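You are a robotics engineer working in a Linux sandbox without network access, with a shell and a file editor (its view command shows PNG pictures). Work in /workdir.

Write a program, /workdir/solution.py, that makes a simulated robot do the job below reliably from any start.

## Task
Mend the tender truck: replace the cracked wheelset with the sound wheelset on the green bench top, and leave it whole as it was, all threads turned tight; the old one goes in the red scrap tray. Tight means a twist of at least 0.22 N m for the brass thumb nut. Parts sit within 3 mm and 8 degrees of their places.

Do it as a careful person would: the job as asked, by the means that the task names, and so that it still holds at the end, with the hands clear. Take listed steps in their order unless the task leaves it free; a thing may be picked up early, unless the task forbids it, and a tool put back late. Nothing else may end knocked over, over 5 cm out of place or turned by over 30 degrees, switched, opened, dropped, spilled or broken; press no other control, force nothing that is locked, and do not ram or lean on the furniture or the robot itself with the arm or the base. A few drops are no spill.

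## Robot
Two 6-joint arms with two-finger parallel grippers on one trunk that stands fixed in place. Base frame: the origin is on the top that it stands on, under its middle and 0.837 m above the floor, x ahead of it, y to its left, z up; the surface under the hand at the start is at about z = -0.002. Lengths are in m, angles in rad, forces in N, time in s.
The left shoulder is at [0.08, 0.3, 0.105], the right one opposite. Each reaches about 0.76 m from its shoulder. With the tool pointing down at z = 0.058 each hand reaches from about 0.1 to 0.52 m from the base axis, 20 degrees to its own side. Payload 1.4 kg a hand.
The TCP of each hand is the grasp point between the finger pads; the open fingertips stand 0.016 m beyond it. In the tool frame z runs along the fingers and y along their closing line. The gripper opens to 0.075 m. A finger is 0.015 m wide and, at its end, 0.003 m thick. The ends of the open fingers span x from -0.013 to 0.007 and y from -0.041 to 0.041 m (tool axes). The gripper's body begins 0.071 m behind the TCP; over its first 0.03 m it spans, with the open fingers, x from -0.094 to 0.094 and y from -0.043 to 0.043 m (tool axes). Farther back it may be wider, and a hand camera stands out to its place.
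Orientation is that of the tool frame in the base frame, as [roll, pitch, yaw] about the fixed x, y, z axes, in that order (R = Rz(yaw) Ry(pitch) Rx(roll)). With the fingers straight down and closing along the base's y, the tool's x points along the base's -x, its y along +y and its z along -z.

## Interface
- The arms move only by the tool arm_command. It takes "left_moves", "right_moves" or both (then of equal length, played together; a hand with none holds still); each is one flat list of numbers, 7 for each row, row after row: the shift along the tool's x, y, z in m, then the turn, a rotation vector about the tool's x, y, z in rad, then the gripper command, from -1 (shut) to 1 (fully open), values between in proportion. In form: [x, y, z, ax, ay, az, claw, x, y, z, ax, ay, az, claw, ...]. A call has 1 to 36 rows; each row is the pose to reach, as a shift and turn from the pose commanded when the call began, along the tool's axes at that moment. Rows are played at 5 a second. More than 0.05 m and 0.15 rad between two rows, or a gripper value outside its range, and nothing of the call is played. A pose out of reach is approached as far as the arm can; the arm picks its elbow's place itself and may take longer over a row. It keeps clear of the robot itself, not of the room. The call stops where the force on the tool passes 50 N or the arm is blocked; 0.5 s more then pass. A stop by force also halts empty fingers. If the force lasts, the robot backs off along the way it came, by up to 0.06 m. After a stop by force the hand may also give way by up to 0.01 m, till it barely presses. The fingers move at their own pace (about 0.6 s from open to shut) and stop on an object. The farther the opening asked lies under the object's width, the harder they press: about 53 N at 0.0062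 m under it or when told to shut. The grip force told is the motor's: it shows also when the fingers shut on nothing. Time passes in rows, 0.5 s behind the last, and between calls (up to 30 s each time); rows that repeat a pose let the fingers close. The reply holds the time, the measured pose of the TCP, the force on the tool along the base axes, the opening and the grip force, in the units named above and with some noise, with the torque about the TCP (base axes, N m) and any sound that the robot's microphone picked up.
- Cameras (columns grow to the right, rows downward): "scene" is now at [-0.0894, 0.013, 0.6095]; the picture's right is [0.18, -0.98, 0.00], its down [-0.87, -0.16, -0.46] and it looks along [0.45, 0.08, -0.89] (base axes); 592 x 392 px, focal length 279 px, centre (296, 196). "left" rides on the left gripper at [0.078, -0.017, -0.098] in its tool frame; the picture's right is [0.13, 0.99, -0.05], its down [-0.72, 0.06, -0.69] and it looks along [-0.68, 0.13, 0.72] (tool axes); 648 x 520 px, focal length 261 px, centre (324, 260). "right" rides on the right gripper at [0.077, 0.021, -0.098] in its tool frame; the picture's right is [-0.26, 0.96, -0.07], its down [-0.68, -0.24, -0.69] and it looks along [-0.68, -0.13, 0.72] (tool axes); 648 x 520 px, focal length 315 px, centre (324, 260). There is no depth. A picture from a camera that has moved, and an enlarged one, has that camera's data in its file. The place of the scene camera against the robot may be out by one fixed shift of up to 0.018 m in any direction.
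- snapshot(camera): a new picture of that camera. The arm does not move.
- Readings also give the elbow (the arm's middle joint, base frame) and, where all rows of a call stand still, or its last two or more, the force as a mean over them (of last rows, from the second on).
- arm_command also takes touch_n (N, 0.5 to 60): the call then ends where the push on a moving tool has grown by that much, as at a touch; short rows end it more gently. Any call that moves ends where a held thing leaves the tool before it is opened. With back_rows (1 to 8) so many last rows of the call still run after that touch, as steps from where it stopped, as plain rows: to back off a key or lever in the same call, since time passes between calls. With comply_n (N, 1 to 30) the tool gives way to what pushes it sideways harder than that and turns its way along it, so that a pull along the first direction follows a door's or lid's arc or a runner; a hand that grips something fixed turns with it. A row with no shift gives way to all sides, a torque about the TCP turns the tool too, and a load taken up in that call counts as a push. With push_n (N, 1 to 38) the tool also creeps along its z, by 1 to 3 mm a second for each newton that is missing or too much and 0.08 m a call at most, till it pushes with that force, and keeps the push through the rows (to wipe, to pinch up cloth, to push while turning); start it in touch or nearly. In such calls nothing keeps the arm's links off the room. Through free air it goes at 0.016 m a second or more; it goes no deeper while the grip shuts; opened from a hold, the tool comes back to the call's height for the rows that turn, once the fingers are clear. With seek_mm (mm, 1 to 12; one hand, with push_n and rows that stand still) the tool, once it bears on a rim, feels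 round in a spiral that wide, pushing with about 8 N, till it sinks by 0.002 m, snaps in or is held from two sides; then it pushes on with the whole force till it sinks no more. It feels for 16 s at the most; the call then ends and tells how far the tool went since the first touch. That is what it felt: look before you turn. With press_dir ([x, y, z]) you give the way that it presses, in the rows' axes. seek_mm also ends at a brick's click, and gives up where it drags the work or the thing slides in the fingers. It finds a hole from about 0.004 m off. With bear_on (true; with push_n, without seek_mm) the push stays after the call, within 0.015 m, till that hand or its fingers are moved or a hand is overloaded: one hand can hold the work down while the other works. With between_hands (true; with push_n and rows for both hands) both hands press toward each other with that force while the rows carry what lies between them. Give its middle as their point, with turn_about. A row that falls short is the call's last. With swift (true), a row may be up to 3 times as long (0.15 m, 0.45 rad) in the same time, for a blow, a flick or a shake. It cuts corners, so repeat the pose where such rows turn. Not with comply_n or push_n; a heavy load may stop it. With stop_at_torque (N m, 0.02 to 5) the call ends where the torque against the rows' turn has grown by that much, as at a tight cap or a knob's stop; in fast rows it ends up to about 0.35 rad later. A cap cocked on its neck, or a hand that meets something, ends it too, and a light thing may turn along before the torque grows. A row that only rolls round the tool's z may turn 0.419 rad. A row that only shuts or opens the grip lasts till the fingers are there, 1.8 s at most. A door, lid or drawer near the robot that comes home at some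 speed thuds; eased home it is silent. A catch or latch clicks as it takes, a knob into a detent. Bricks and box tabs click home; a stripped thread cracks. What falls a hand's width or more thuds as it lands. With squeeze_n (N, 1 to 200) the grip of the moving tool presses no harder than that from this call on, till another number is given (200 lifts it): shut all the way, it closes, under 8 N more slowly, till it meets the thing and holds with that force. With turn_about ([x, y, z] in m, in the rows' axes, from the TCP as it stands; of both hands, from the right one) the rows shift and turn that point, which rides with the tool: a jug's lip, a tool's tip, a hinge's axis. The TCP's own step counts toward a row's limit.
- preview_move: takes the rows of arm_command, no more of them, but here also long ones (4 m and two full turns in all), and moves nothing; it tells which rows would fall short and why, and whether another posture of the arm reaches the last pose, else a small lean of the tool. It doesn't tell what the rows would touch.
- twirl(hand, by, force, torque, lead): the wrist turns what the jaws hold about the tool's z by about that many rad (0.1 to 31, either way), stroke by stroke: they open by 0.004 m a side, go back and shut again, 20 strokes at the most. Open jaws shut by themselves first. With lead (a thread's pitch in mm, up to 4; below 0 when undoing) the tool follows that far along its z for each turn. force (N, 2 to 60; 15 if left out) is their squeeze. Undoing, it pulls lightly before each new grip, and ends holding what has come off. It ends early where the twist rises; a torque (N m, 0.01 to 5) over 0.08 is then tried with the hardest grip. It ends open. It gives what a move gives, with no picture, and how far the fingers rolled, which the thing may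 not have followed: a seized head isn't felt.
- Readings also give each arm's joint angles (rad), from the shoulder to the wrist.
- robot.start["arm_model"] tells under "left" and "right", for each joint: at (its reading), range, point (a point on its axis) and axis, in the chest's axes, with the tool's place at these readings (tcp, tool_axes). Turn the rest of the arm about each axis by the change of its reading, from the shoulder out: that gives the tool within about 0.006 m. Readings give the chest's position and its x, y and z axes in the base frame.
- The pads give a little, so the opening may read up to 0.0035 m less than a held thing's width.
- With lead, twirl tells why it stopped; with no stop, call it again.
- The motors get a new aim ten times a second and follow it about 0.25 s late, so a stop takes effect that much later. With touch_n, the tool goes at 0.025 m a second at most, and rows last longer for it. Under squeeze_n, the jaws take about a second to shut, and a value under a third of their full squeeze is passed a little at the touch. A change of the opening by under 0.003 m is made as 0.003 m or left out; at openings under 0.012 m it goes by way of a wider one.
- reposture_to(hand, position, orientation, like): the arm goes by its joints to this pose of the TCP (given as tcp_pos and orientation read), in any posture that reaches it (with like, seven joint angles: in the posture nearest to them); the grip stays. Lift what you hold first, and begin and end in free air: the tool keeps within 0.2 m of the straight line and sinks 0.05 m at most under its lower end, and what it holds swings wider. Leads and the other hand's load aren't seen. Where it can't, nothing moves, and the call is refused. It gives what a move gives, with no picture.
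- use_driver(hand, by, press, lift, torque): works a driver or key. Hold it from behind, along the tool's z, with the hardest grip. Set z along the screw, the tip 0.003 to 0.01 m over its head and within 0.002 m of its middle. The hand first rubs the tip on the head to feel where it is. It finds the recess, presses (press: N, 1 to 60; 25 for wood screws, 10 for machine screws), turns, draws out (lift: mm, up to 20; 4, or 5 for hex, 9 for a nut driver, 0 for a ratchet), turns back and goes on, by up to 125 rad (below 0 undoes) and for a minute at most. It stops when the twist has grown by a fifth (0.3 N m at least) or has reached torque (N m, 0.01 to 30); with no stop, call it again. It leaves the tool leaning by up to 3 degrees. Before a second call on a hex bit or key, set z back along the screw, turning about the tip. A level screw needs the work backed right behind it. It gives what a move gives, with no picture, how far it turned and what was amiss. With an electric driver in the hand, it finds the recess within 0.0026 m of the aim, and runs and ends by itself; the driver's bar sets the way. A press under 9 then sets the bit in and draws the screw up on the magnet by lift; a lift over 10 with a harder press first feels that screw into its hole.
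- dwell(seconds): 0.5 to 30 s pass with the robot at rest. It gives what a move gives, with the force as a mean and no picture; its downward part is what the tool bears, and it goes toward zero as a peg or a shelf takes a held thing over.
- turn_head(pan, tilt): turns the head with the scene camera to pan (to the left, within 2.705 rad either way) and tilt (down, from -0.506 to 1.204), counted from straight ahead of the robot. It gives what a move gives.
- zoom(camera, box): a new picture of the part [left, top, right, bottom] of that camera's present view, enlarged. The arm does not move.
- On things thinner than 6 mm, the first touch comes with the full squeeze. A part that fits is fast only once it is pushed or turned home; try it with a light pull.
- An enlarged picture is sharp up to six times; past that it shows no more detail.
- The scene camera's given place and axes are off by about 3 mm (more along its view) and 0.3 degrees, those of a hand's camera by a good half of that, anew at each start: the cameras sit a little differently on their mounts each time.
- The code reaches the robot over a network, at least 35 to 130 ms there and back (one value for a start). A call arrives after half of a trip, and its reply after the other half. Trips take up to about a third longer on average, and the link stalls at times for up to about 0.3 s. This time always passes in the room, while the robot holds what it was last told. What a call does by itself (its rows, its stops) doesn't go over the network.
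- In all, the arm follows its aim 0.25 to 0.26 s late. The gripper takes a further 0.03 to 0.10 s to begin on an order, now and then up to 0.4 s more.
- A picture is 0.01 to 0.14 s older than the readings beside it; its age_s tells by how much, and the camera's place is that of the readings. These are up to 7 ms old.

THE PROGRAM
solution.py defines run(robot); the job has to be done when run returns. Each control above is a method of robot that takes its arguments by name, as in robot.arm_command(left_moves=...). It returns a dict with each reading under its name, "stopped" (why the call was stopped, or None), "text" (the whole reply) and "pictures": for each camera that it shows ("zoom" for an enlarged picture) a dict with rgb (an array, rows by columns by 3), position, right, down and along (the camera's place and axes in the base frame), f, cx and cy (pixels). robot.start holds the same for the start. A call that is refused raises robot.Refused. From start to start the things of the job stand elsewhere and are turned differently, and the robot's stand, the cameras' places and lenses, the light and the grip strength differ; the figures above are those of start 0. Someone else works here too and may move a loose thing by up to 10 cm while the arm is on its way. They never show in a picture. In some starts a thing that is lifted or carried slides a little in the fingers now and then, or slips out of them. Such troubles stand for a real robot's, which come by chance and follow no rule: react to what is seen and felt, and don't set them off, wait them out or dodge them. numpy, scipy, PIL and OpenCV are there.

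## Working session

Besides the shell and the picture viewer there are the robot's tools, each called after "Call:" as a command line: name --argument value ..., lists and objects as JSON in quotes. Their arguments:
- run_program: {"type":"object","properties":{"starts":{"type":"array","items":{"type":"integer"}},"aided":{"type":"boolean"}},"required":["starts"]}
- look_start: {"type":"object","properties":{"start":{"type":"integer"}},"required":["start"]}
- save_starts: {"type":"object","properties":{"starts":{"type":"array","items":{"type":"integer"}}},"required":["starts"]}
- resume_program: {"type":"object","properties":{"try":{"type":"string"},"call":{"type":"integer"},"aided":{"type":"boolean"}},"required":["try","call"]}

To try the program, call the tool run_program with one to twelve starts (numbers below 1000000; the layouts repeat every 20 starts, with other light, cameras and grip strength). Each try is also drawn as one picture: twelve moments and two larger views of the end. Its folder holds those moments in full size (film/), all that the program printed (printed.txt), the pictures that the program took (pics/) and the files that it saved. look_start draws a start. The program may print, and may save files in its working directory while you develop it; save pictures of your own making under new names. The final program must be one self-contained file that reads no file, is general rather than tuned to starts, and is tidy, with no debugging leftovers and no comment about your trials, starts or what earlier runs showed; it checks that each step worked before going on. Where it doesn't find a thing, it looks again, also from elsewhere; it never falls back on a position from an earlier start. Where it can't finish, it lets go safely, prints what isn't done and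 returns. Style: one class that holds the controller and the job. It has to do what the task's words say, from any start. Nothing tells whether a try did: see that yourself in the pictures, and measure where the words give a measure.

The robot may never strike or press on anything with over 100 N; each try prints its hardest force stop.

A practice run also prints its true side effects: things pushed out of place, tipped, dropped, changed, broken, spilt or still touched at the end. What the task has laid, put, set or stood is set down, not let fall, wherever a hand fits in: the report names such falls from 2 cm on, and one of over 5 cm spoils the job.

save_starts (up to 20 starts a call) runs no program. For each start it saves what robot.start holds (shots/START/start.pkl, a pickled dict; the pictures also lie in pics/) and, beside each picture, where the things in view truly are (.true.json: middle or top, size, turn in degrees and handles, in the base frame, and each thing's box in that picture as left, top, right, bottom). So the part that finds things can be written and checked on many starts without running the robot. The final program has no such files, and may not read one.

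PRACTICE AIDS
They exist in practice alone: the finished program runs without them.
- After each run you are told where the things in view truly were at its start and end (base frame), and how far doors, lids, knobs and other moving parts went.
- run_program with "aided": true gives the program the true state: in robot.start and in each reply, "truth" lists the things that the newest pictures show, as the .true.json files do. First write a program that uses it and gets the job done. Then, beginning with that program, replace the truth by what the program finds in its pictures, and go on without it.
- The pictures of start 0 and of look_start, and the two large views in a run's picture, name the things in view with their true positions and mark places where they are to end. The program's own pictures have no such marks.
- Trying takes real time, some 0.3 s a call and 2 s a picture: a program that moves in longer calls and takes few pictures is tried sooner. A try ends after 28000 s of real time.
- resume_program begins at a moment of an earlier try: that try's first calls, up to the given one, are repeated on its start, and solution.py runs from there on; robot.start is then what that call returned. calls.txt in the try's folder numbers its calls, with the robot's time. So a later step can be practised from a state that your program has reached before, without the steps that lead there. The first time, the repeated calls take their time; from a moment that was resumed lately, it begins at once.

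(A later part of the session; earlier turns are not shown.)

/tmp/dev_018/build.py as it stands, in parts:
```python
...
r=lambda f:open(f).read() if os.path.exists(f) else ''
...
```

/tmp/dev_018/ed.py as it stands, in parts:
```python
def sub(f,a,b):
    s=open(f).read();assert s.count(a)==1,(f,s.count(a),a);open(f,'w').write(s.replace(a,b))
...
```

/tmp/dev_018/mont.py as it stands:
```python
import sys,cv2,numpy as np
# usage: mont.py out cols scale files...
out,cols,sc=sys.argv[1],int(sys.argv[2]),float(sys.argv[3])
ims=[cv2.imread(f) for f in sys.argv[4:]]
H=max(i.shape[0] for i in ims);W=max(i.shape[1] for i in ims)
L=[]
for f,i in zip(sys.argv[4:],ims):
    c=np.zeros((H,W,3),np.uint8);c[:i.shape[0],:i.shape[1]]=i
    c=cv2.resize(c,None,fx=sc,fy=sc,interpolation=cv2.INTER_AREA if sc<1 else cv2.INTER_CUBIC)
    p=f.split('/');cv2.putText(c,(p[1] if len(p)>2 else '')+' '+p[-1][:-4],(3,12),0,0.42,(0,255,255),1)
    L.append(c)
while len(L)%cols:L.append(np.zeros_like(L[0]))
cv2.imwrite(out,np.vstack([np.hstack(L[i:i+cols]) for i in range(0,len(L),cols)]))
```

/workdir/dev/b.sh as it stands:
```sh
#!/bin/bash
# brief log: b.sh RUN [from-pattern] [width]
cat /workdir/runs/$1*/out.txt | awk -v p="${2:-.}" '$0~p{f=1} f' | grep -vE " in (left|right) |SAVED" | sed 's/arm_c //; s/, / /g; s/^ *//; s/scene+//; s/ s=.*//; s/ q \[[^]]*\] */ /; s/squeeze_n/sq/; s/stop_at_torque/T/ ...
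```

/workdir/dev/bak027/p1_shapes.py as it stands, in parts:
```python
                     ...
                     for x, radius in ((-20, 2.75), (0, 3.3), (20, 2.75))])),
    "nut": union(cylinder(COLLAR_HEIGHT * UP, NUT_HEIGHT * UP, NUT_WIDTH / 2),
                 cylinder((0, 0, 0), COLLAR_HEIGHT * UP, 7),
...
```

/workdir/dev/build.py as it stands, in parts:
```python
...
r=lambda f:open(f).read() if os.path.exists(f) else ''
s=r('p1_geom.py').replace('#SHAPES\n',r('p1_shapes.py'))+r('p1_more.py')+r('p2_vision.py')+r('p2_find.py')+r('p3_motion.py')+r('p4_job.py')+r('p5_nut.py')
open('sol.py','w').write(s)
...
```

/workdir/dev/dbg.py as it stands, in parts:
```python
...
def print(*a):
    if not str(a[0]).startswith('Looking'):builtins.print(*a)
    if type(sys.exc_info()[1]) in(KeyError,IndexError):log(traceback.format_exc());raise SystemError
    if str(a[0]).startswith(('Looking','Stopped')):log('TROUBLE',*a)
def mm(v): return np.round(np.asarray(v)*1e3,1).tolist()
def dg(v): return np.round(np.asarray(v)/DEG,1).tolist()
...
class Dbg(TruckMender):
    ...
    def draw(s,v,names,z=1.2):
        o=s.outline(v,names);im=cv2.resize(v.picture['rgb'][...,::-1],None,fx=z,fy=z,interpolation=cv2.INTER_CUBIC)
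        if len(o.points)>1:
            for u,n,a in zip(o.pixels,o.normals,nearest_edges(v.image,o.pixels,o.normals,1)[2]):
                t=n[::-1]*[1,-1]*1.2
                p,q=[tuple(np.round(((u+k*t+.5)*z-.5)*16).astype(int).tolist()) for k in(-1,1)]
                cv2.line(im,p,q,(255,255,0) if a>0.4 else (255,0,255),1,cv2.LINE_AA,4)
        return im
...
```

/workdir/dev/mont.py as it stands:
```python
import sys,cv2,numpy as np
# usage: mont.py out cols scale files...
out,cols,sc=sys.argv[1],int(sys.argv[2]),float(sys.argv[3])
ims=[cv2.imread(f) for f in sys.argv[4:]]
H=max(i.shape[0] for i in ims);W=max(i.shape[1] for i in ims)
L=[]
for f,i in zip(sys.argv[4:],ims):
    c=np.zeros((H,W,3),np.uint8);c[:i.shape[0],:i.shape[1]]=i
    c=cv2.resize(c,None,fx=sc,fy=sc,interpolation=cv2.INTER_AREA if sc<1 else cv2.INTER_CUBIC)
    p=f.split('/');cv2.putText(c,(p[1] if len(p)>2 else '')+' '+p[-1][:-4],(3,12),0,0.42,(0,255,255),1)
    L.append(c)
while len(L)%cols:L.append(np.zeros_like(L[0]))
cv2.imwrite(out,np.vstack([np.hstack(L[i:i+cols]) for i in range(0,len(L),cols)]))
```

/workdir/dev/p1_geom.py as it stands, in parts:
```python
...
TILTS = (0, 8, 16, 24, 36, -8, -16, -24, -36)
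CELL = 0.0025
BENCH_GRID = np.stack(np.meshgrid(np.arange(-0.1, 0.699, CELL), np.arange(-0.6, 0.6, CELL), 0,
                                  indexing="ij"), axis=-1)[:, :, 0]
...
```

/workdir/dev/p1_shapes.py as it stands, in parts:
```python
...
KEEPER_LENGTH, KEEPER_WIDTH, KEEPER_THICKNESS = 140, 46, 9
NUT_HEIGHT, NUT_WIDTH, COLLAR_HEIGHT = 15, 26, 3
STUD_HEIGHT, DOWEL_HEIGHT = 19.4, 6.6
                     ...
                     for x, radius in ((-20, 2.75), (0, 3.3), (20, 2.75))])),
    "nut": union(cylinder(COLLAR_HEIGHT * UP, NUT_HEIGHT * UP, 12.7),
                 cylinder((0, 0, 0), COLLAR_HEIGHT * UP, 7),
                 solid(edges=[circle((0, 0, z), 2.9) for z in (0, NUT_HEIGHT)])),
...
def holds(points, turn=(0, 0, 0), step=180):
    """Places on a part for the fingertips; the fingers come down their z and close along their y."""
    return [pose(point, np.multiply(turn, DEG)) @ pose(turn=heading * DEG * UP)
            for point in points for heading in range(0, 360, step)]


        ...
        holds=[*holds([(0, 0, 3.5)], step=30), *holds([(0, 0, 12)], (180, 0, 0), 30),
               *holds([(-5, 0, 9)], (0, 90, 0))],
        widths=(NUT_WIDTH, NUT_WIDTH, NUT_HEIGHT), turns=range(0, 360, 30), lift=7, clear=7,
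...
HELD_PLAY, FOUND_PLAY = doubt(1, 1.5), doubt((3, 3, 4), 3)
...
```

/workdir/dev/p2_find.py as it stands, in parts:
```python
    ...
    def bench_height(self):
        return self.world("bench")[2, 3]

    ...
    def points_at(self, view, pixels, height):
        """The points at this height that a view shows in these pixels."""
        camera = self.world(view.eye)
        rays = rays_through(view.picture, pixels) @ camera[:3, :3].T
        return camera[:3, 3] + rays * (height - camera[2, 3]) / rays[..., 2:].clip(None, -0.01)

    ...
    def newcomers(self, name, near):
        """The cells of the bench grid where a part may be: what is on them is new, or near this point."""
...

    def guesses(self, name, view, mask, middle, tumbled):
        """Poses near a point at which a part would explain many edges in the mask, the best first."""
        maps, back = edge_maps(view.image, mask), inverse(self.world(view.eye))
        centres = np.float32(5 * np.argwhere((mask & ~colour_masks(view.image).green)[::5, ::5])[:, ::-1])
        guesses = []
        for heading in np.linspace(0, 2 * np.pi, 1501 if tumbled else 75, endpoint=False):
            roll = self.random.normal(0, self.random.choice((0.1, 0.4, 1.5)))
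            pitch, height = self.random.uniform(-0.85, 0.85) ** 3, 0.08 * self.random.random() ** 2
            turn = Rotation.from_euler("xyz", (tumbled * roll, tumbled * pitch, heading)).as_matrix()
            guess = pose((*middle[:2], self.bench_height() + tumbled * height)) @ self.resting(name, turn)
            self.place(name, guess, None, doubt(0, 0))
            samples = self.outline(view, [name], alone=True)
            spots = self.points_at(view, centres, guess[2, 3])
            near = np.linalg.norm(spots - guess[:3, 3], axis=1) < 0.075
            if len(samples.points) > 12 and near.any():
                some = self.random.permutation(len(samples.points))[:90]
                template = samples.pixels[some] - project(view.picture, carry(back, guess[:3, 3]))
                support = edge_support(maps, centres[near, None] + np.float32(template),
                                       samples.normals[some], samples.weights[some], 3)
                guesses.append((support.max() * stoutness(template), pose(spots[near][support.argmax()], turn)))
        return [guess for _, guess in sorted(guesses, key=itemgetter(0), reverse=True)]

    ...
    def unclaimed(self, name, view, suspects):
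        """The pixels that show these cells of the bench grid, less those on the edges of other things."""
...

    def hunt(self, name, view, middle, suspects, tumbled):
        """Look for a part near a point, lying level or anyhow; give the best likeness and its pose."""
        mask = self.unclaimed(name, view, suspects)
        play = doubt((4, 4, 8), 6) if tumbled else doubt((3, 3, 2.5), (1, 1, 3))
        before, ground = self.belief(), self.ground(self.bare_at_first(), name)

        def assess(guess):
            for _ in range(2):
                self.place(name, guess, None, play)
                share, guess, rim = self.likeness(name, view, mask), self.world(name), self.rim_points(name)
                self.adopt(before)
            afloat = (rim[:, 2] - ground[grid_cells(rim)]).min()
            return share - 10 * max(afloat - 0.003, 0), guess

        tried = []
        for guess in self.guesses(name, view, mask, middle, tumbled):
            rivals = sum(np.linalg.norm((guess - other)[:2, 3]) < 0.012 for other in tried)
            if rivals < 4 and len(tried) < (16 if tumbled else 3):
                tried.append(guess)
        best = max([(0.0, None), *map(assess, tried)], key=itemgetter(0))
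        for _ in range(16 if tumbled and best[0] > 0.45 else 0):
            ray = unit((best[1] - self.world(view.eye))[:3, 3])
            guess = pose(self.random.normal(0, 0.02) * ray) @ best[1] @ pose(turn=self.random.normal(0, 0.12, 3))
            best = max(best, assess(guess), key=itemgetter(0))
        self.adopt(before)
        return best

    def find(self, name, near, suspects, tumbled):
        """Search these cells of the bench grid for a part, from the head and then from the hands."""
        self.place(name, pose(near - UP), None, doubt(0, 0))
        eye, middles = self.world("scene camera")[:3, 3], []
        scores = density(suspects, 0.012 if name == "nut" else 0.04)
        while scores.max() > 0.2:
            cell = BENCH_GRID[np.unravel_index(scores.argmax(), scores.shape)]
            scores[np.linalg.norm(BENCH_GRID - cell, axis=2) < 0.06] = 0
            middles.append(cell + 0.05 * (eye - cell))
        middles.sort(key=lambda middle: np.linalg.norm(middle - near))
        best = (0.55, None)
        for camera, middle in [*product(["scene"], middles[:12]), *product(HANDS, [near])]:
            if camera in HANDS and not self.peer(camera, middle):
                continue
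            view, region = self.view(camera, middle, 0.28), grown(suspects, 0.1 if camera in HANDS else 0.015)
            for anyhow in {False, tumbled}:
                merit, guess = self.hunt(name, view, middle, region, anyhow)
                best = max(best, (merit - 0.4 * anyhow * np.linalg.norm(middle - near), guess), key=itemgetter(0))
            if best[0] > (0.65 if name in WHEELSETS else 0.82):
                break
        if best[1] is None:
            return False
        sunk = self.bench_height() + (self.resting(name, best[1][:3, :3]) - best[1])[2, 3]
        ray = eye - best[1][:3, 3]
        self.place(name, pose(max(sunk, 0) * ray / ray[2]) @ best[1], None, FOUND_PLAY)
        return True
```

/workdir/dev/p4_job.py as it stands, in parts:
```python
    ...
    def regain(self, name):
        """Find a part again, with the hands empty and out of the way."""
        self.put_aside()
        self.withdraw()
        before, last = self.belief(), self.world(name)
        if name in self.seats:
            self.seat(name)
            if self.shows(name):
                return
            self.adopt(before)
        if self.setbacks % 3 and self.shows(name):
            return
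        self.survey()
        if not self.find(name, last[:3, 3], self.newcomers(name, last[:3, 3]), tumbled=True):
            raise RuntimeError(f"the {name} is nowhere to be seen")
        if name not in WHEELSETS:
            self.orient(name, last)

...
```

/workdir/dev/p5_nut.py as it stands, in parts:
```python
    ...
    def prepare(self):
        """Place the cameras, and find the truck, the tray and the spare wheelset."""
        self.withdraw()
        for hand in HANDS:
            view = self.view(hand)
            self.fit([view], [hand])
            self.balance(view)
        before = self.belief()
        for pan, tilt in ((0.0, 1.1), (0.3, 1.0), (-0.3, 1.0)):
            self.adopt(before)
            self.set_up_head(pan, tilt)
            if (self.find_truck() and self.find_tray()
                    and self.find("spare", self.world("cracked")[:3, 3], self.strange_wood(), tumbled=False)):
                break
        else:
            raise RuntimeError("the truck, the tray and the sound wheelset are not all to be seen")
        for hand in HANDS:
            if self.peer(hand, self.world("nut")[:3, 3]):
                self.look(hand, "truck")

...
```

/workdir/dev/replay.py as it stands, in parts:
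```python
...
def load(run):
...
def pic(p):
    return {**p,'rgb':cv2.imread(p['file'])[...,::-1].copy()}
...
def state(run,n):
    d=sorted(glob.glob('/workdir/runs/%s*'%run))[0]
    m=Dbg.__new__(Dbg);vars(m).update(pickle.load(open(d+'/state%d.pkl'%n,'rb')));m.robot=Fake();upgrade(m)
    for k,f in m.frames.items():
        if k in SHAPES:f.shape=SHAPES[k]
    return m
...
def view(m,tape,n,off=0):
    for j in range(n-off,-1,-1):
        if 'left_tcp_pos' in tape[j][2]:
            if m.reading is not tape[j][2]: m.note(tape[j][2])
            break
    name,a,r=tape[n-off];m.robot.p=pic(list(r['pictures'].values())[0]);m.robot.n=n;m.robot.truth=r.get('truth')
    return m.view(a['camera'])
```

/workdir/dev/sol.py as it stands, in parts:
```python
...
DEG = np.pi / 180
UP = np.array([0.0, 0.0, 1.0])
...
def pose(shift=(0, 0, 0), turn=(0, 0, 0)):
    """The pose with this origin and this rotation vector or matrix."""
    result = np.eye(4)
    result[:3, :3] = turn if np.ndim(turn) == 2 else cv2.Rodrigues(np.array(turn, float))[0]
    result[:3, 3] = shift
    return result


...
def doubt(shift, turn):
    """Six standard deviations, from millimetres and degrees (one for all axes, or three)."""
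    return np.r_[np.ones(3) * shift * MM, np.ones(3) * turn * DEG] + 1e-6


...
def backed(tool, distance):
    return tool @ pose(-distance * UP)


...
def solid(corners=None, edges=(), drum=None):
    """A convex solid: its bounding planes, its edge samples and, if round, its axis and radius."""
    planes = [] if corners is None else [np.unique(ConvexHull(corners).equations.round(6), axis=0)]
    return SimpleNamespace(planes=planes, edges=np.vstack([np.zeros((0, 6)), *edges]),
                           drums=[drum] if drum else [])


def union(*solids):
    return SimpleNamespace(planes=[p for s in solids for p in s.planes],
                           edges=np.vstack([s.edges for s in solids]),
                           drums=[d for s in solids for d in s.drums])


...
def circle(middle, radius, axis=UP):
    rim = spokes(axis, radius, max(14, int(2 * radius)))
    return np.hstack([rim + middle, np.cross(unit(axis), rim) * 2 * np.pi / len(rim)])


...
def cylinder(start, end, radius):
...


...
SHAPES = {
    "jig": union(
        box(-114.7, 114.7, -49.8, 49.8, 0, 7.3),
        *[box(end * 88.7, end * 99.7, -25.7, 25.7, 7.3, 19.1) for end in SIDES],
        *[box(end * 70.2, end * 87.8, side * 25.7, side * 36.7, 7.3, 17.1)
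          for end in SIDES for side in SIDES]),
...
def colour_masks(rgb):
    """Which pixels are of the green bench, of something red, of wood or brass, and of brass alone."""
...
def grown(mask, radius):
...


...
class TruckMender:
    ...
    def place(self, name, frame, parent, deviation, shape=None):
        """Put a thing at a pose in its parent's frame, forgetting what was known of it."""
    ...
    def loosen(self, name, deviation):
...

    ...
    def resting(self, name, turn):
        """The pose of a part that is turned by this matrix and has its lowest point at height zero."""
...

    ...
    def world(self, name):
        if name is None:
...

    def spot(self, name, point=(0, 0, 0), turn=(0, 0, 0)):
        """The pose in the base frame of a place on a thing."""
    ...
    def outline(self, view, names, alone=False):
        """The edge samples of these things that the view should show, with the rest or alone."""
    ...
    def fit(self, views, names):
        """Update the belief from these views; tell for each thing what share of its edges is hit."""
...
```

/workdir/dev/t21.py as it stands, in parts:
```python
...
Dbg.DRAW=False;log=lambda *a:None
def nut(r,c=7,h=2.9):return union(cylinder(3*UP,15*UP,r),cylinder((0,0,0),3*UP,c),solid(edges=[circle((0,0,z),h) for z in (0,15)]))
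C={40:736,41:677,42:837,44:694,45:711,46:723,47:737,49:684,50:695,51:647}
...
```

```bash
cd /workdir/dev && ./b.sh 028 . 150 | grep -E "^(PLAN|TROUBLE|REGAINED|STEP|nut|hunt|fit@[0-9]+ scene)" | head -70
```

```text
TROUBLE Looking again: resume.
fit@877 scene nut=0.06
fit@878 scene nut=0.55
hunt@881 scene nut 0.75 [298.7 -104.7 0.6] 0.6
hunt@881 scene nut 0.78 [298.3 -104.5 1.9] 2.7
hunt@882 scene nut 0.36 [332.5 -341.0 -0.2] 0.1
hunt@882 scene nut 0.47 [338.1 -335.6 9.6] 48.7
hunt@883 scene nut 0.21 [278.3 -514.0 -2.5] 0.2
hunt@883 scene nut 0.61 [273.1 -500.6 23.3] 119.0
hunt@885 left nut 0.75 [297.7 -100.5 0.5] 0.3
hunt@885 left nut 0.76 [302.3 -105.6 -5.3] 4.5
hunt@888 right nut 0.78 [293.3 -101.1 0.4] 0.4
hunt@888 right nut 0.81 [296.7 -99.1 -3.7] 2.8
fit@889 scene nut=0.67
fit@890 scene nut=0.65
fit@891 scene nut=0.36
fit@892 scene nut=0.36
REGAINED None
nut [181.7 -21.1 -37.3] [-173.1 -39.6 1.5] | true [0.302 -0.105 0.006] 27.0 180 err [-8.4 6.3 5.1]
STEP nut truck
PLAN nut bench right tips [0.0 0.0 8.9] head -150.0 tilt 144.0 goal [125.0 -15.0 16.9] 127.9 1.2s 85
nut [187.0 -19.3 -33.2] [-173.9 -39.7 -0.2] | true [0.302 -0.105 0.006] 27.0 180 err [-6.2 1.2 9.1]
nut [187.0 -19.2 -33.1] [-174.1 -39.8 -0.9] | true [0.302 -0.105 0.006] 27.0 180 err [-6.1 1.1 9.1]
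nut [187.1 -19.1 -33.3] [-174.0 -39.7 -0.9] | true [0.302 -0.105 0.006] 27.0 180 err [-6.0 1.1 9.0]
nut [187.2 -18.9 -33.6] [-174.0 -39.7 -1.0] | true [0.302 -0.105 0.006] 27.0 180 err [-5.8 1.0 8.7]
nut [187.2 -18.8 -33.7] [-174.0 -39.8 -1.1] | true [0.302 -0.105 0.006] 27.0 180 err [-5.7 1.0 8.6]
nut [185.7 -19.6 -29.2] [-133.5 -120.1 -3.0] | true [0.301 -0.104 0.011] 16.0 179 err [-5.7 1.3 8.1]
nut [78.8 -182.3 -38.2] [-0.2 -111.8 -40.3] | true [0.139 -0.011 0.012] 155.0 90 err [-11.2 2.3 2.7]
PLAN nut bench left tips [-2.9 0.0 8.8] head 0.0 tilt 66.0 goal [50.0 120.0 4.2] -53.9 0.3s 14
nut [83.3 -170.8 -48.2] [0.3 -96.2 -46.8] | true [0.139 -0.011 0.012] 155.0 90 err [0.7 -0.6 -5.0]
TROUBLE Looking again: the nut lies otherwise than it seemed.
fit@1030 scene nut=0.04
fit@1031 scene nut=0.59
hunt@1034 scene nut 0.50 [140.0 -10.0 1.2] 0.1
hunt@1034 scene nut 0.63 [148.2 -4.1 -13.1] 77.6
hunt@1035 scene nut 0.36 [331.0 -344.2 0.6] 0.1
hunt@1035 scene nut 0.47 [321.3 -342.0 19.4] 75.3
hunt@1036 scene nut 0.23 [280.7 -518.4 1.6] 0.3
hunt@1036 scene nut 0.51 [286.9 -503.3 10.5] 82.0
hunt@1038 left nut 0.44 [146.3 4.5 -0.1] 0.0
hunt@1038 left nut 0.71 [145.4 -11.3 -7.5] 94.7
hunt@1041 right nut 0.54 [130.4 2.5 0.1] 0.1
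hunt@1041 right nut 0.75 [136.0 24.0 -8.2] 92.0
fit@1042 scene nut=0.05
fit@1043 scene nut=0.02
fit@1044 scene nut=0.03
fit@1045 scene nut=0.03
REGAINED None
nut [56.3 -183.1 -42.3] [46.9 -88.6 -85.0] | true [0.139 -0.011 0.012] 155.0 90 err [-14.6 24.6 1.4]
STEP nut truck
PLAN nut bench left tips [-2.0 0.0 8.8] head 0.0 tilt 54.0 goal [50.0 120.0 2.8] -53.9 0.3s 16
nut [58.6 -156.4 -36.7] [51.4 -77.3 -88.4] | true [0.139 -0.011 0.012] 155.0 90 err [10.9 25.4 7.9]
TROUBLE Looking again: the nut lies otherwise than it seemed.
fit@1068 scene nut=0.06
hunt@1071 scene nut 0.49 [140.3 -10.3 0.4] 0.0
hunt@1071 scene nut 0.67 [154.7 -9.6 -24.5] 109.3
hunt@1072 scene nut 0.36 [332.4 -341.0 -0.3] 0.1
hunt@1072 scene nut 0.51 [330.4 -345.4 13.8] 63.2
hunt@1073 scene nut 0.21 [278.2 -513.7 -2.1] 0.2
hunt@1073 scene nut 0.51 [258.0 -485.2 43.3] 90.0
hunt@1075 left nut 0.47 [141.7 3.5 0.3] 0.1
hunt@1075 left nut 0.77 [137.9 -2.6 13.8] 87.9
hunt@1078 right nut 0.61 [132.9 -0.0 0.0] 0.2
hunt@1078 right nut 0.74 [143.1 25.2 -75.2] 31.7
fit@1079 scene nut=0.17
fit@1080 scene nut=0.13
fit@1081 scene nut=0.29
fit@1082 scene nut=0.30
REGAINED None
nut [67.5 -167.7 -41.6] [-93.3 -20.9 68.8] | true [0.139 -0.011 0.012] 155.0 90 err [2.3 15.0 2.1]
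```

```bash
cd /workdir/dev && R=../runs/028_start48; python3 mont.py /tmp/a.png 3 0.75 $R/f1034_h.jpg $R/f1038_h.jpg $R/f1041_h.jpg $R/f881_h.jpg $R/f888_h.jpg $R/f1078_h.jpg
```

```text
(no output)
```

View /tmp/a.png

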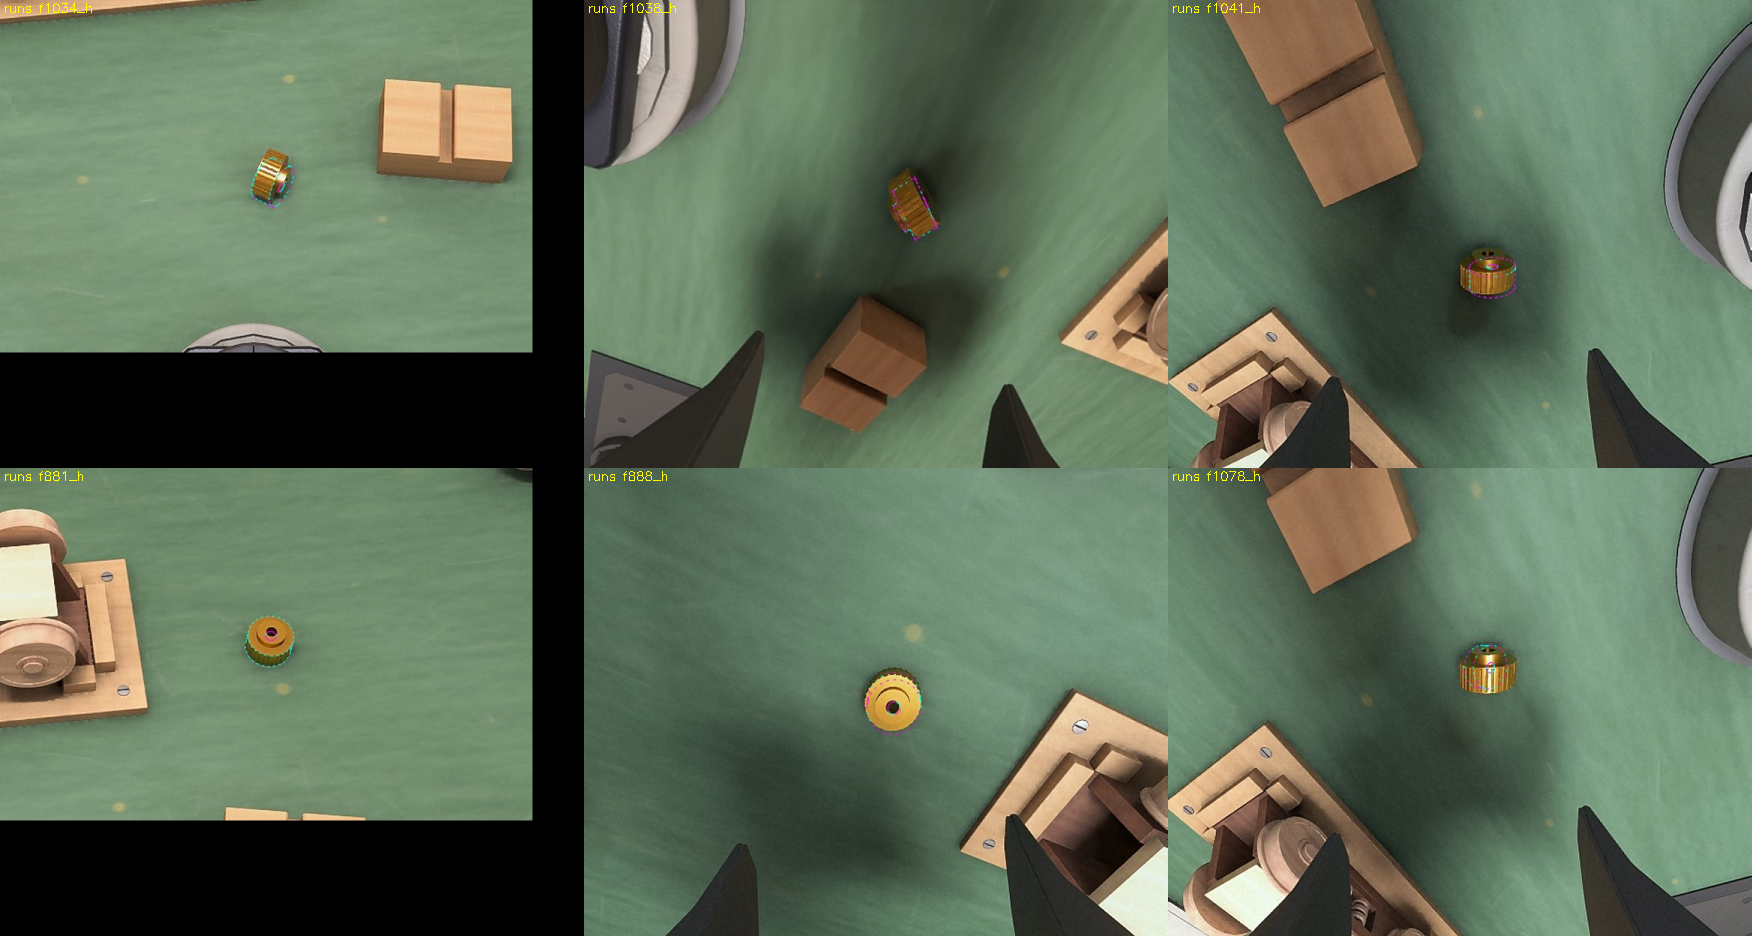

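```bash
cd /workdir/dev && cat > t22.py <<'E'
exec(open('/workdir/dev/replay.py').read())
Dbg.DRAW=False;log=lambda *a:None
T=load('028_start48');ims=[]
for n in (1034,1038,1041,881,888):
    p=pic(list(T[n-875][2]['pictures'].values())[0]);m=state('028_start48',1028);v=view(m,T,n,875)
    b=colour_masks(v.image).brass;c=np.median(np.argwhere(cv2.erode(np.uint8(b),np.ones((7,7)))),0).astype(int)
    w=(slice(c[0]-45,c[0]+45),slice(c[1]-45,c[1]+45))
    ims.append(np.vstack([cv2.resize(x,None,fx=4,fy=4,interpolation=cv2.INTER_CUBIC) for x in (p['rgb'][w][...,::-1],np.dstack([np.uint8(b[w])*255]*3))]))
cv2.imwrite('/tmp/a.png',np.hstack(ims))
E
ls ../runs/028_start48 | grep state; ls ../runs/028_start48/pics | head -5; OMP_NUM_THREADS=1 python3 t22.py
```

```text
state1028.pkl
state1066.pkl
state1122.pkl
state875.pkl
1034_zoom.json
1034_zoom.png
1035_right.json
1035_right.png
1037_zoom.json
```

View /tmp/a.png

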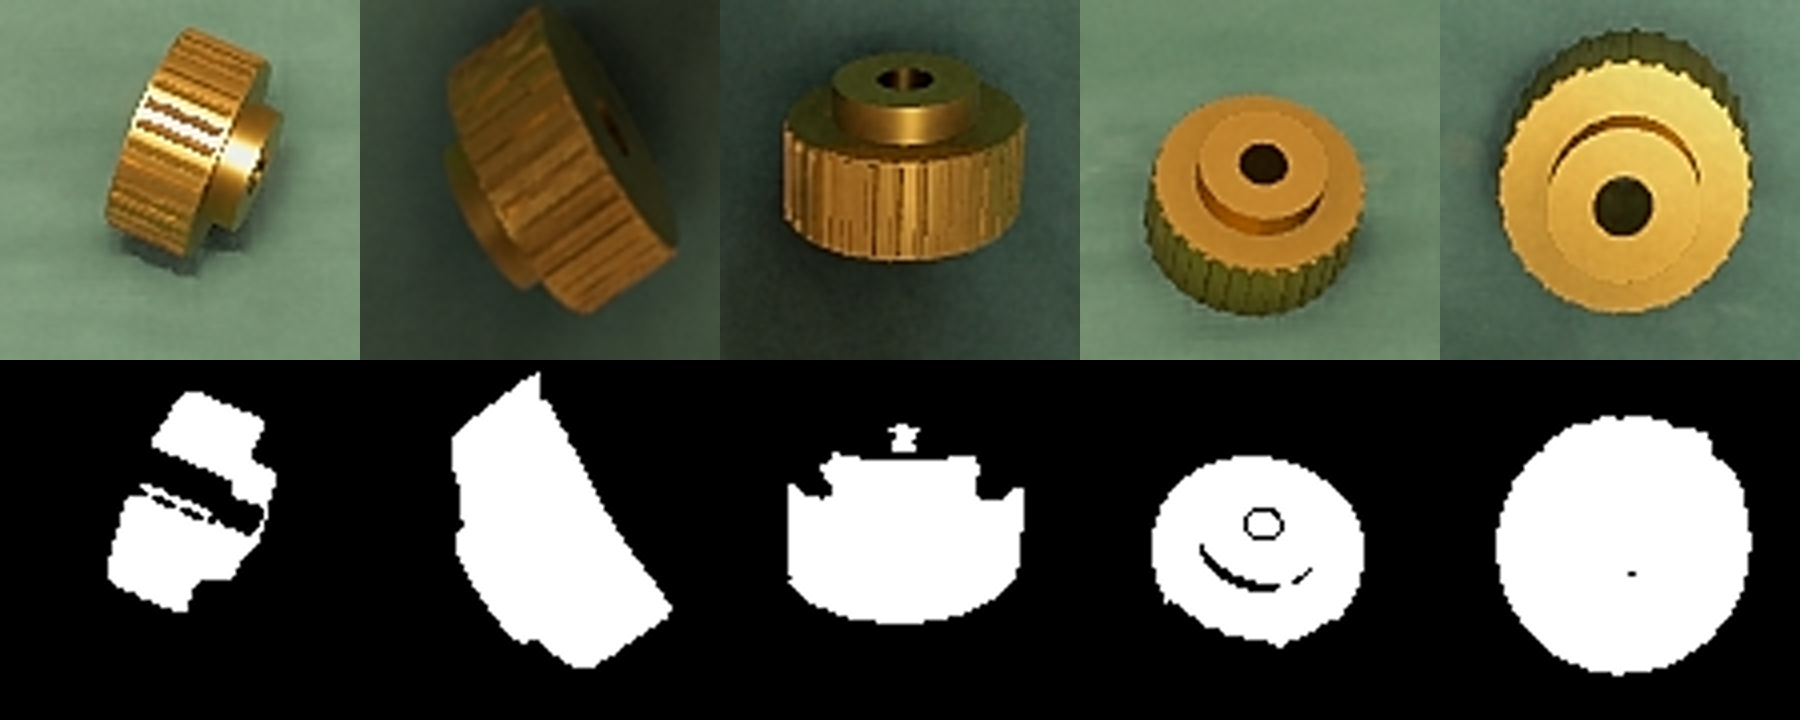

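```bash
cd /workdir/dev && cat > t22.py <<'E'
exec(open('/workdir/dev/replay.py').read())
Dbg.DRAW=False;log=lambda *a:None
def nut(r,c,z):return union(cylinder(z*UP,15*UP,r),cylinder((0,0,0),z*UP,c),solid(edges=[circle((0,0,z),2.9) for z in (0,15)]))
T=load('028_start48');ims=[]
for P in ((12.7,7,3),(12.7,8,4),(12.7,7.5,4.5),(12.7,7.5,5),(12.7,8,5),(12.85,8,5),(12.7,8,5.5)):
  row=[]
  for ns in ((1034,1038,1041),(881,885,888)):
    SHAPES['nut']=nut(*P);m=state('028_start48',1028)
    G=pose((.139,-.011,.013),155*DEG*UP)@pose(turn=(-np.pi/2,0,0)) if ns[0]>1000 else pose((.302,-.105,.0075),(np.pi,0,0))
    if ns[0]>1000 and G[1,2]<0:G=G@pose(turn=(np.pi,0,0))
    m.place('nut',backed(G,.0075),None,doubt(1,3))
    for n in ns:
        v=view(m,T,n,875);m.loosen('nut',doubt(.3,1));row+=['%.2f'%m.fit([v],['nut'])['nut']]
        if P==(12.7,8,5):
            c=np.int32(3*m.outline(v,['nut']).pixels.mean(0));ims.append(m.draw(v,['nut'],3)[c[1]-140:c[1]+140,c[0]-140:c[0]+140])
    row+=[mm(m.spot('nut',(0,0,7.5))[:3,3]),dg(np.arccos(m.world('nut')[2,2]))]
  print(P,*row)
cv2.imwrite('/tmp/a.png',np.hstack(ims))
E
OMP_NUM_THREADS=1 python3 t22.py; sed -i 's/cylinder(3\*UP/cylinder(5*UP/; s/,3\*UP,c/,5*UP,c/; s/c=7/c=8/' t21.py;  OMP_NUM_THREADS=1 python3 t21.py
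```

```text
(12.7, 7, 3) 0.59 0.65 0.67 [139.0, -11.3, 12.9] 90.4 0.66 0.66 0.69 [301.1, -105.2, 7.2] 179.1
(12.7, 8, 4) 0.73 0.80 0.86 [138.7, -11.2, 13.1] 89.2 0.87 0.88 0.84 [301.4, -105.2, 7.5] 179.2
(12.7, 7.5, 4.5) 0.69 0.80 0.77 [138.8, -11.4, 13.2] 89.2 0.79 0.87 0.88 [301.6, -105.1, 7.5] 178.0
(12.7, 7.5, 5) 0.58 0.73 0.69 [138.4, -11.0, 13.1] 88.8 0.75 0.84 0.87 [301.7, -105.1, 7.6] 177.9
(12.7, 8, 5) 0.61 0.68 0.64 [138.4, -11.1, 13.1] 88.8 0.79 0.77 0.80 [301.7, -105.2, 7.5] 178.2
(12.85, 8, 5) 0.65 0.69 0.63 [138.4, -11.2, 13.0] 89.0 0.85 0.79 0.82 [301.7, -105.3, 7.5] 178.7
(12.7, 8, 5.5) 0.60 0.66 0.62 [138.5, -11.1, 13.1] 88.8 0.72 0.69 0.76 [301.7, -105.2, 7.5] 178.2
40 left [-0.4, -0.9, 0.9] 0.85 [-0.3, -0.6, 0.7] 0.81 [-0.2, -0.4, 0.7] 0.73
41 right [0.6, -0.4, -0.5] 0.87 [0.7, -0.3, -0.3] 0.83 [0.7, -0.3, -0.0] 0.79
42 right [0.4, -0.8, 0.4] 0.90 [0.5, -0.5, 0.4] 0.81 [0.6, -0.3, 0.4] 0.76
44 right [0.5, -0.3, -0.4] 0.90 [0.5, -0.2, -0.3] 0.88 [0.7, -0.2, 0.0] 0.84
45 left [-0.4, -0.3, 0.2] 0.86 [-0.4, -0.3, 0.5] 0.81 [-0.5, -0.3, 0.8] 0.77
46 right [0.5, -1.1, 0.4] 0.88 [0.4, -0.8, 0.2] 0.84 [0.4, -0.8, 0.5] 0.79
47 right [0.5, -0.4, 0.1] 0.91 [0.5, -0.3, 0.3] 0.89 [0.5, -0.4, 0.5] 0.85
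49 right [0.7, -0.2, -0.2] 0.89 [0.8, -0.3, 0.2] 0.85 [0.8, -0.3, 0.5] 0.81
50 left [-0.8, 0.2, 0.2] 0.80 [-0.4, 0.1, -0.0] 0.77 [-0.1, -0.1, -0.1] 0.72
51 right [0.3, -0.3, -0.3] 0.86 [0.4, -0.4, 0.1] 0.84 [0.5, -0.5, 0.5] 0.79
13 [0.2, -0.5, 0.1] [0.5, 0.4, 0.4]
12.85 [0.3, -0.4, 0.2] [0.4, 0.2, 0.3]
12.7 [0.3, -0.4, 0.4] [0.4, 0.2, 0.3]
```

View /tmp/a.png

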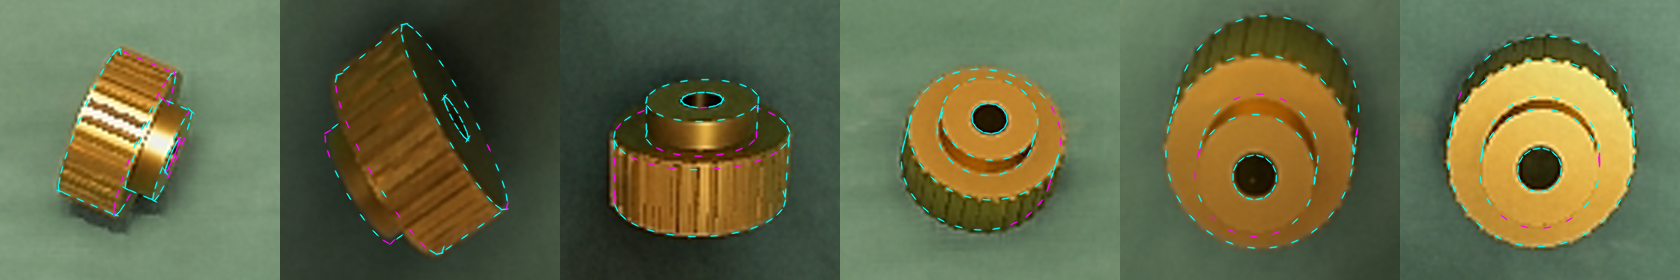

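```bash
cd /workdir/dev && sed -i 's/for P in .*/for P in ((12.7,7.5,4),(12.85,7.5,4),(12.85,7.8,4),(13,7.8,4),(12.85,7.8,3.6),(12.85,7.5,3.6),(12.7,8,5)):/' t22.py && OMP_NUM_THREADS=1 python3 t22.py; sed -i 's/cylinder(5\*UP/cylinder(4*UP/; s/,5\*UP,c/,4*UP,c/; s/c=8/c=7.7/' t21.py;  OMP_NUM_THREADS=1 python3 t21.py
```

```text
(12.7, 7.5, 4) 0.72 0.82 0.85 [138.9, -11.3, 13.2] 89.2 0.81 0.87 0.87 [301.3, -105.2, 7.4] 178.6
(12.85, 7.5, 4) 0.74 0.84 0.85 [138.5, -11.2, 13.0] 89.6 0.86 0.84 0.83 [301.3, -105.3, 7.4] 178.9
(12.85, 7.8, 4) 0.76 0.84 0.88 [138.5, -11.2, 13.0] 89.4 0.92 0.92 0.92 [301.4, -105.3, 7.4] 179.2
(13, 7.8, 4) 0.79 0.89 0.90 [138.5, -11.2, 13.0] 89.4 0.94 0.91 0.89 [301.4, -105.3, 7.4] 179.2
(12.85, 7.8, 3.6) 0.72 0.77 0.83 [138.6, -11.0, 13.0] 89.3 0.88 0.88 0.91 [301.3, -105.3, 7.3] 179.4
(12.85, 7.5, 3.6) 0.71 0.75 0.79 [138.5, -11.0, 13.0] 89.4 0.84 0.80 0.82 [301.3, -105.2, 7.3] 178.9
(12.7, 8, 5) 0.61 0.68 0.64 [138.4, -11.1, 13.1] 88.8 0.79 0.77 0.80 [301.7, -105.2, 7.5] 178.2
40 left [-0.0, -0.1, 0.0] 0.97 [-0.2, -0.5, 0.6] 0.97 [-0.3, -0.7, 1.0] 0.94
41 right [0.3, -0.1, -0.7] 0.95 [0.4, -0.2, -0.5] 0.94 [0.7, -0.4, 0.0] 0.89
42 right [0.2, -0.1, -0.3] 0.98 [0.3, -0.3, 0.1] 0.93 [0.4, -0.6, 0.6] 0.90
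44 right [0.4, -0.1, -0.5] 0.97 [0.4, -0.2, -0.3] 0.97 [0.4, -0.2, -0.2] 0.96
45 left [-0.1, -0.0, 0.1] 0.95 [-0.3, -0.2, 0.4] 0.94 [-0.4, -0.3, 0.7] 0.89
46 right [0.1, -0.4, -0.2] 0.97 [0.2, -0.6, 0.1] 0.98 [0.4, -0.9, 0.6] 0.95
47 right [0.4, -0.1, 0.1] 0.97 [0.4, -0.1, 0.2] 0.97 [0.5, -0.3, 0.5] 0.96
49 right [0.4, 0.1, -0.3] 0.96 [0.5, -0.0, -0.1] 0.96 [0.7, -0.2, 0.3] 0.95
50 left [-0.2, 0.0, -0.4] 0.93 [-0.6, 0.2, 0.2] 0.92 [-0.8, 0.2, 0.6] 0.89
51 right [0.1, -0.1, -0.4] 0.94 [0.4, -0.2, 0.0] 0.94 [0.4, -0.4, 0.3] 0.90
13 [0.2, -0.1, -0.3] [0.2, 0.1, 0.3]
12.85 [0.1, -0.2, 0.1] [0.3, 0.2, 0.3]
12.7 [0.2, -0.4, 0.5] [0.5, 0.3, 0.3]
```

```bash
cd /workdir/dev && cat > e.py <<'E'
from ed import *
sub('p1_shapes.py','NUT_HEIGHT * UP, 12.7),','NUT_HEIGHT * UP, NUT_WIDTH / 2),')
sub('p1_shapes.py','= 15, 26, 3','= 15, 26, 4')
sub('p1_shapes.py','COLLAR_HEIGHT * UP, 7),','COLLAR_HEIGHT * UP, 7.8),')
sub('p1_shapes.py','holds([(-5, 0, 9)], (0, 90, 0))','holds([(-5, 0, 7.5)], (0, 90, 0))')
f='p2_find.py'
sub(f,'''    def guesses(self, name, view, mask, middle, tumbled):''','''    def guesses(self, name, view, mask, middle, roll):''')
sub(f,'''        for heading in np.linspace(0, 2 * np.pi, 1501 if tumbled else 75, endpoint=False):
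            roll = self.random.normal(0, self.random.choice((0.1, 0.4, 1.5)))
            pitch, height = self.random.uniform(-0.85, 0.85) ** 3, 0.08 * self.random.random() ** 2
            turn = Rotation.from_euler("xyz", (tumbled * roll, tumbled * pitch, heading)).as_matrix()
            guess = pose((*middle[:2], self.bench_height() + tumbled * height)) @ self.resting(name, turn)
''','''        for heading in np.linspace(0, 2 * np.pi, 1501 if roll is ANYHOW else 75, endpoint=False):
            if roll is ANYHOW:
                lean = (self.random.normal(0, self.random.choice((0.1, 0.4, 1.5))),
                        self.random.uniform(-0.85, 0.85) ** 3)
                height = 0.08 * self.random.random() ** 2
            else:
                lean, height = (roll * DEG, 0), 0
            turn = Rotation.from_euler("xyz", (*lean, heading)).as_matrix()
            guess = pose((*middle[:2], self.bench_height() + height)) @ self.resting(name, turn)
''')
sub(f,'''    def hunt(self, name, view, middle, suspects, tumbled):
        """Look for a part near a point, lying level or anyhow; give the best likeness and its pose."""
        mask = self.unclaimed(name, view, suspects)
''','''    def hunt(self, name, view, middle, suspects, roll):
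        """Look near a point for a part that is rolled over by so many degrees; give its likeness and pose."""
        mask, tumbled = self.unclaimed(name, view, suspects), roll is ANYHOW
''')
sub(f,'self.guesses(name, view, mask, middle, tumbled):','self.guesses(name, view, mask, middle, roll):')
sub(f,'if rivals < 4 and len(tried) < (16 if tumbled else 3):','if rivals < 5 and len(tried) < (20 if tumbled else 6):')
sub(f,'def find(self, name, near, suspects, tumbled):','def find(self, name, near, suspects, rolls):')
sub(f,'''            for anyhow in {False, tumbled}:
                merit, guess = self.hunt(name, view, middle, region, anyhow)
                best = max(best, (merit - 0.4 * anyhow * np.linalg.norm(middle - near), guess), key=itemgetter(0))
''','''            for roll in rolls:
                merit, guess = self.hunt(name, view, middle, region, roll)
                if roll is ANYHOW:
                    merit -= 0.03 + 0.4 * np.linalg.norm(middle - near)
                best = max(best, (merit, guess), key=itemgetter(0))
''')
sub('p4_job.py','tumbled=True','(0, 90, 180, ANYHOW)')
sub('p5_nut.py','tumbled=False','[0]')
sub('p1_geom.py','CELL = 0.0025\n','ANYHOW = None\nCELL = 0.0025\n')
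E
python3 e.py; python3 build.py; cat > t14.py <<'E'
exec(open('/workdir/dev/replay.py').read())
Dbg.DRAW=False;log=lambda *a:None;ims=[]
for run,st,off,name,calls in (('028_start48',875,875,'nut',[881,885,888]),('028_start48',1028,875,'nut',[1034,1038,1041]),('027_start48',724,0,'nut',[730,734,737]),('027_start48',1138,0,'nut',[1144,1148,1151]),('027_start48',1273,0,'nut',[1279]),('023_start33',125,0,'nut',[131])):
  T=load(run)
  for n in calls:
    m=state(run,st);last=m.world(name)[:3,3];m.place(name,pose(-UP),None,doubt(0,0));view(m,T,calls[0]-1,off);S=m.newcomers(name,last)
    v=view(m,T,n,off);mid=m.points_at(v,np.array([296.,196]),.03) if v.camera=='scene' else last;R=[]
    t=time.time()
    for roll in (0,90,180,None):R.append(m.hunt(name,v,mid,grown(S,.015 if v.camera=='scene' else .1),roll))
    q,b=max(R,key=lambda r:r[0]-.03*(r is R[-1]))
    m.place(name,b if q else pose(),None,FOUND_PLAY);W=m.spot(name,(0,0,7.5))
    print(run,n,v.camera,['%.2f'%r[0] for r in R],'%.0fs'%(time.time()-t),mm(W[:3,3]),dg(np.arccos(W[2,2])),[(t['centre'],t['tilt']) for t in m.robot.truth if ' '+name in t['name'] and 'centre' in t])
    c=np.int32(2*m.outline(v,['nut']).pixels.mean(0)).clip(110,670);ims.append(m.draw(v,['nut'],2)[c[1]-110:c[1]+110,c[0]-110:c[0]+110])
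while len(ims)%7:ims.append(ims[0]*0)
cv2.imwrite('/tmp/a.png',np.vstack([np.hstack(ims[i:i+7]) for i in range(0,len(ims),7)]))
E
sed -i 's/.clip(110,670)/.clip(110,2*np.array(v.image.shape[1::-1])-111)/' t14.py; OMP_NUM_THREADS=1 python3 t14.py
```

```text
028_start48 881 scene ['0.84', '0.51', '0.96', '0.96'] 14s [301.2, -105.4, 7.7] 179.9 [([0.302, -0.105, 0.006], 180)]
028_start48 885 left ['0.82', '0.50', '0.92', '0.92'] 18s [298.5, -102.6, 8.0] 179.8 [([0.302, -0.105, 0.006], 180)]
028_start48 888 right ['0.81', '0.46', '0.92', '0.83'] 16s [295.1, -102.2, 7.8] 179.7 [([0.302, -0.105, 0.006], 180)]
028_start48 1034 scene ['0.48', '0.79', '0.49', '0.80'] 14s [138.0, -11.2, 14.5] 89.9 [([0.139, -0.011, 0.012], 90)]
028_start48 1038 left ['0.42', '0.88', '0.43', '0.90'] 17s [144.2, 1.1, 13.6] 89.7 [([0.139, -0.011, 0.012], 90)]
028_start48 1041 right ['0.56', '0.89', '0.55', '0.91'] 17s [129.8, -1.2, 13.5] 89.6 [([0.139, -0.011, 0.012], 90)]
027_start48 730 scene ['0.00', '0.00', '0.00', '0.87'] 8s [279.8, 102.3, 84.9] 86.5 [([0.286, 0.104, 0.076], 90)]
027_start48 734 left ['0.00', '0.00', '0.00', '0.87'] 8s [285.3, 101.9, 77.0] 89.5 [([0.286, 0.104, 0.076], 90)]
027_start48 737 right ['0.00', '0.00', '0.00', '0.90'] 10s [288.0, 106.8, 75.7] 89.6 [([0.286, 0.104, 0.076], 90)]
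027_start48 1144 scene ['0.59', '0.35', '0.43', '0.62'] 13s [151.2, -1.8, 8.6] 0.2 [([0.152, -0.002, 0.006], 0)]
027_start48 1148 left ['0.36', '0.17', '0.27', '0.41'] 11s [154.8, 5.8, 12.9] 21.6 [([0.152, -0.002, 0.006], 0)]
027_start48 1151 right ['0.74', '0.30', '0.37', '0.78'] 15s [151.1, -0.1, 7.4] 1.9 [([0.152, -0.002, 0.006], 0)]
027_start48 1279 scene ['0.67', '0.41', '0.47', '0.66'] 12s [151.2, -1.9, 8.4] 0.2 [([0.152, -0.002, 0.006], 0)]Traceback (most recent call last):
  File "/workdir/dev/t14.py", line 6, in <module>
    m=state(run,st);last=m.world(name)[:3,3];m.place(name,pose(-UP),None,doubt(0,0));view(m,T,calls[0]-1,off);S=m.newcomers(name,last)
                                                                                                                ~~~~~~~~~~~^^^^^^^^^^^
  File "<string>", line 936, in newcomers
  File "<string>", line 420, in grown
TypeError: int() argument must be a string, a bytes-like object or a real number, not 'NoneType'
```

View /tmp/a.png

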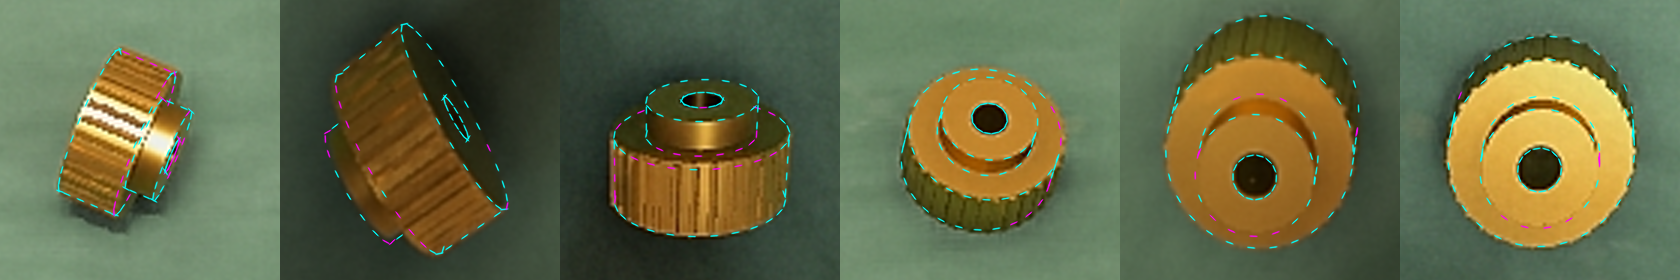

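```bash
cd /workdir/dev && cat > t22.py <<'E'
exec(open('/workdir/dev/replay.py').read())
Dbg.DRAW=False;log=lambda *a:None
T=load('027_start48');ims=[]
for n in (1144,1148,1151,1279):
    m=state('027_start48',1138);v=view(m,T,n);m.place('nut',pose((.152,-.002,0)),None,FOUND_PLAY);q=m.fit([v],['nut'])
    b=colour_masks(v.image).brass;c=np.int32(m.outline(v,['nut']).pixels.mean(0))[::-1]
    w=(slice(c[0]-45,c[0]+45),slice(c[1]-45,c[1]+45));print(q,v.image[c[0],c[1]+12],v.picture['rgb'][c[0],c[1]+12])
    ims.append(np.vstack([cv2.resize(x,None,fx=3,fy=3,interpolation=cv2.INTER_CUBIC) for x in (v.picture['rgb'][w][...,::-1],np.dstack([np.uint8(b[w])*255]*3))]))
cv2.imwrite('/tmp/a.png',np.hstack(ims))
E
OMP_NUM_THREADS=1 python3 t22.py
```

```text
{'nut': np.float64(0.9217964300074797)} [221.42288 242.43452 205.43478] [238 241 189]
{'nut': np.float64(0.9119194269209089)} [201.20512 234.725   188.28432] [228 229 167]
{'nut': np.float64(0.8772714405206702)} [223.6     250.87038 258.32257] [234 248 252]
{'nut': np.float64(0.9244489040104881)} [222.35324 240.42262 204.34782] [239 239 188]
```

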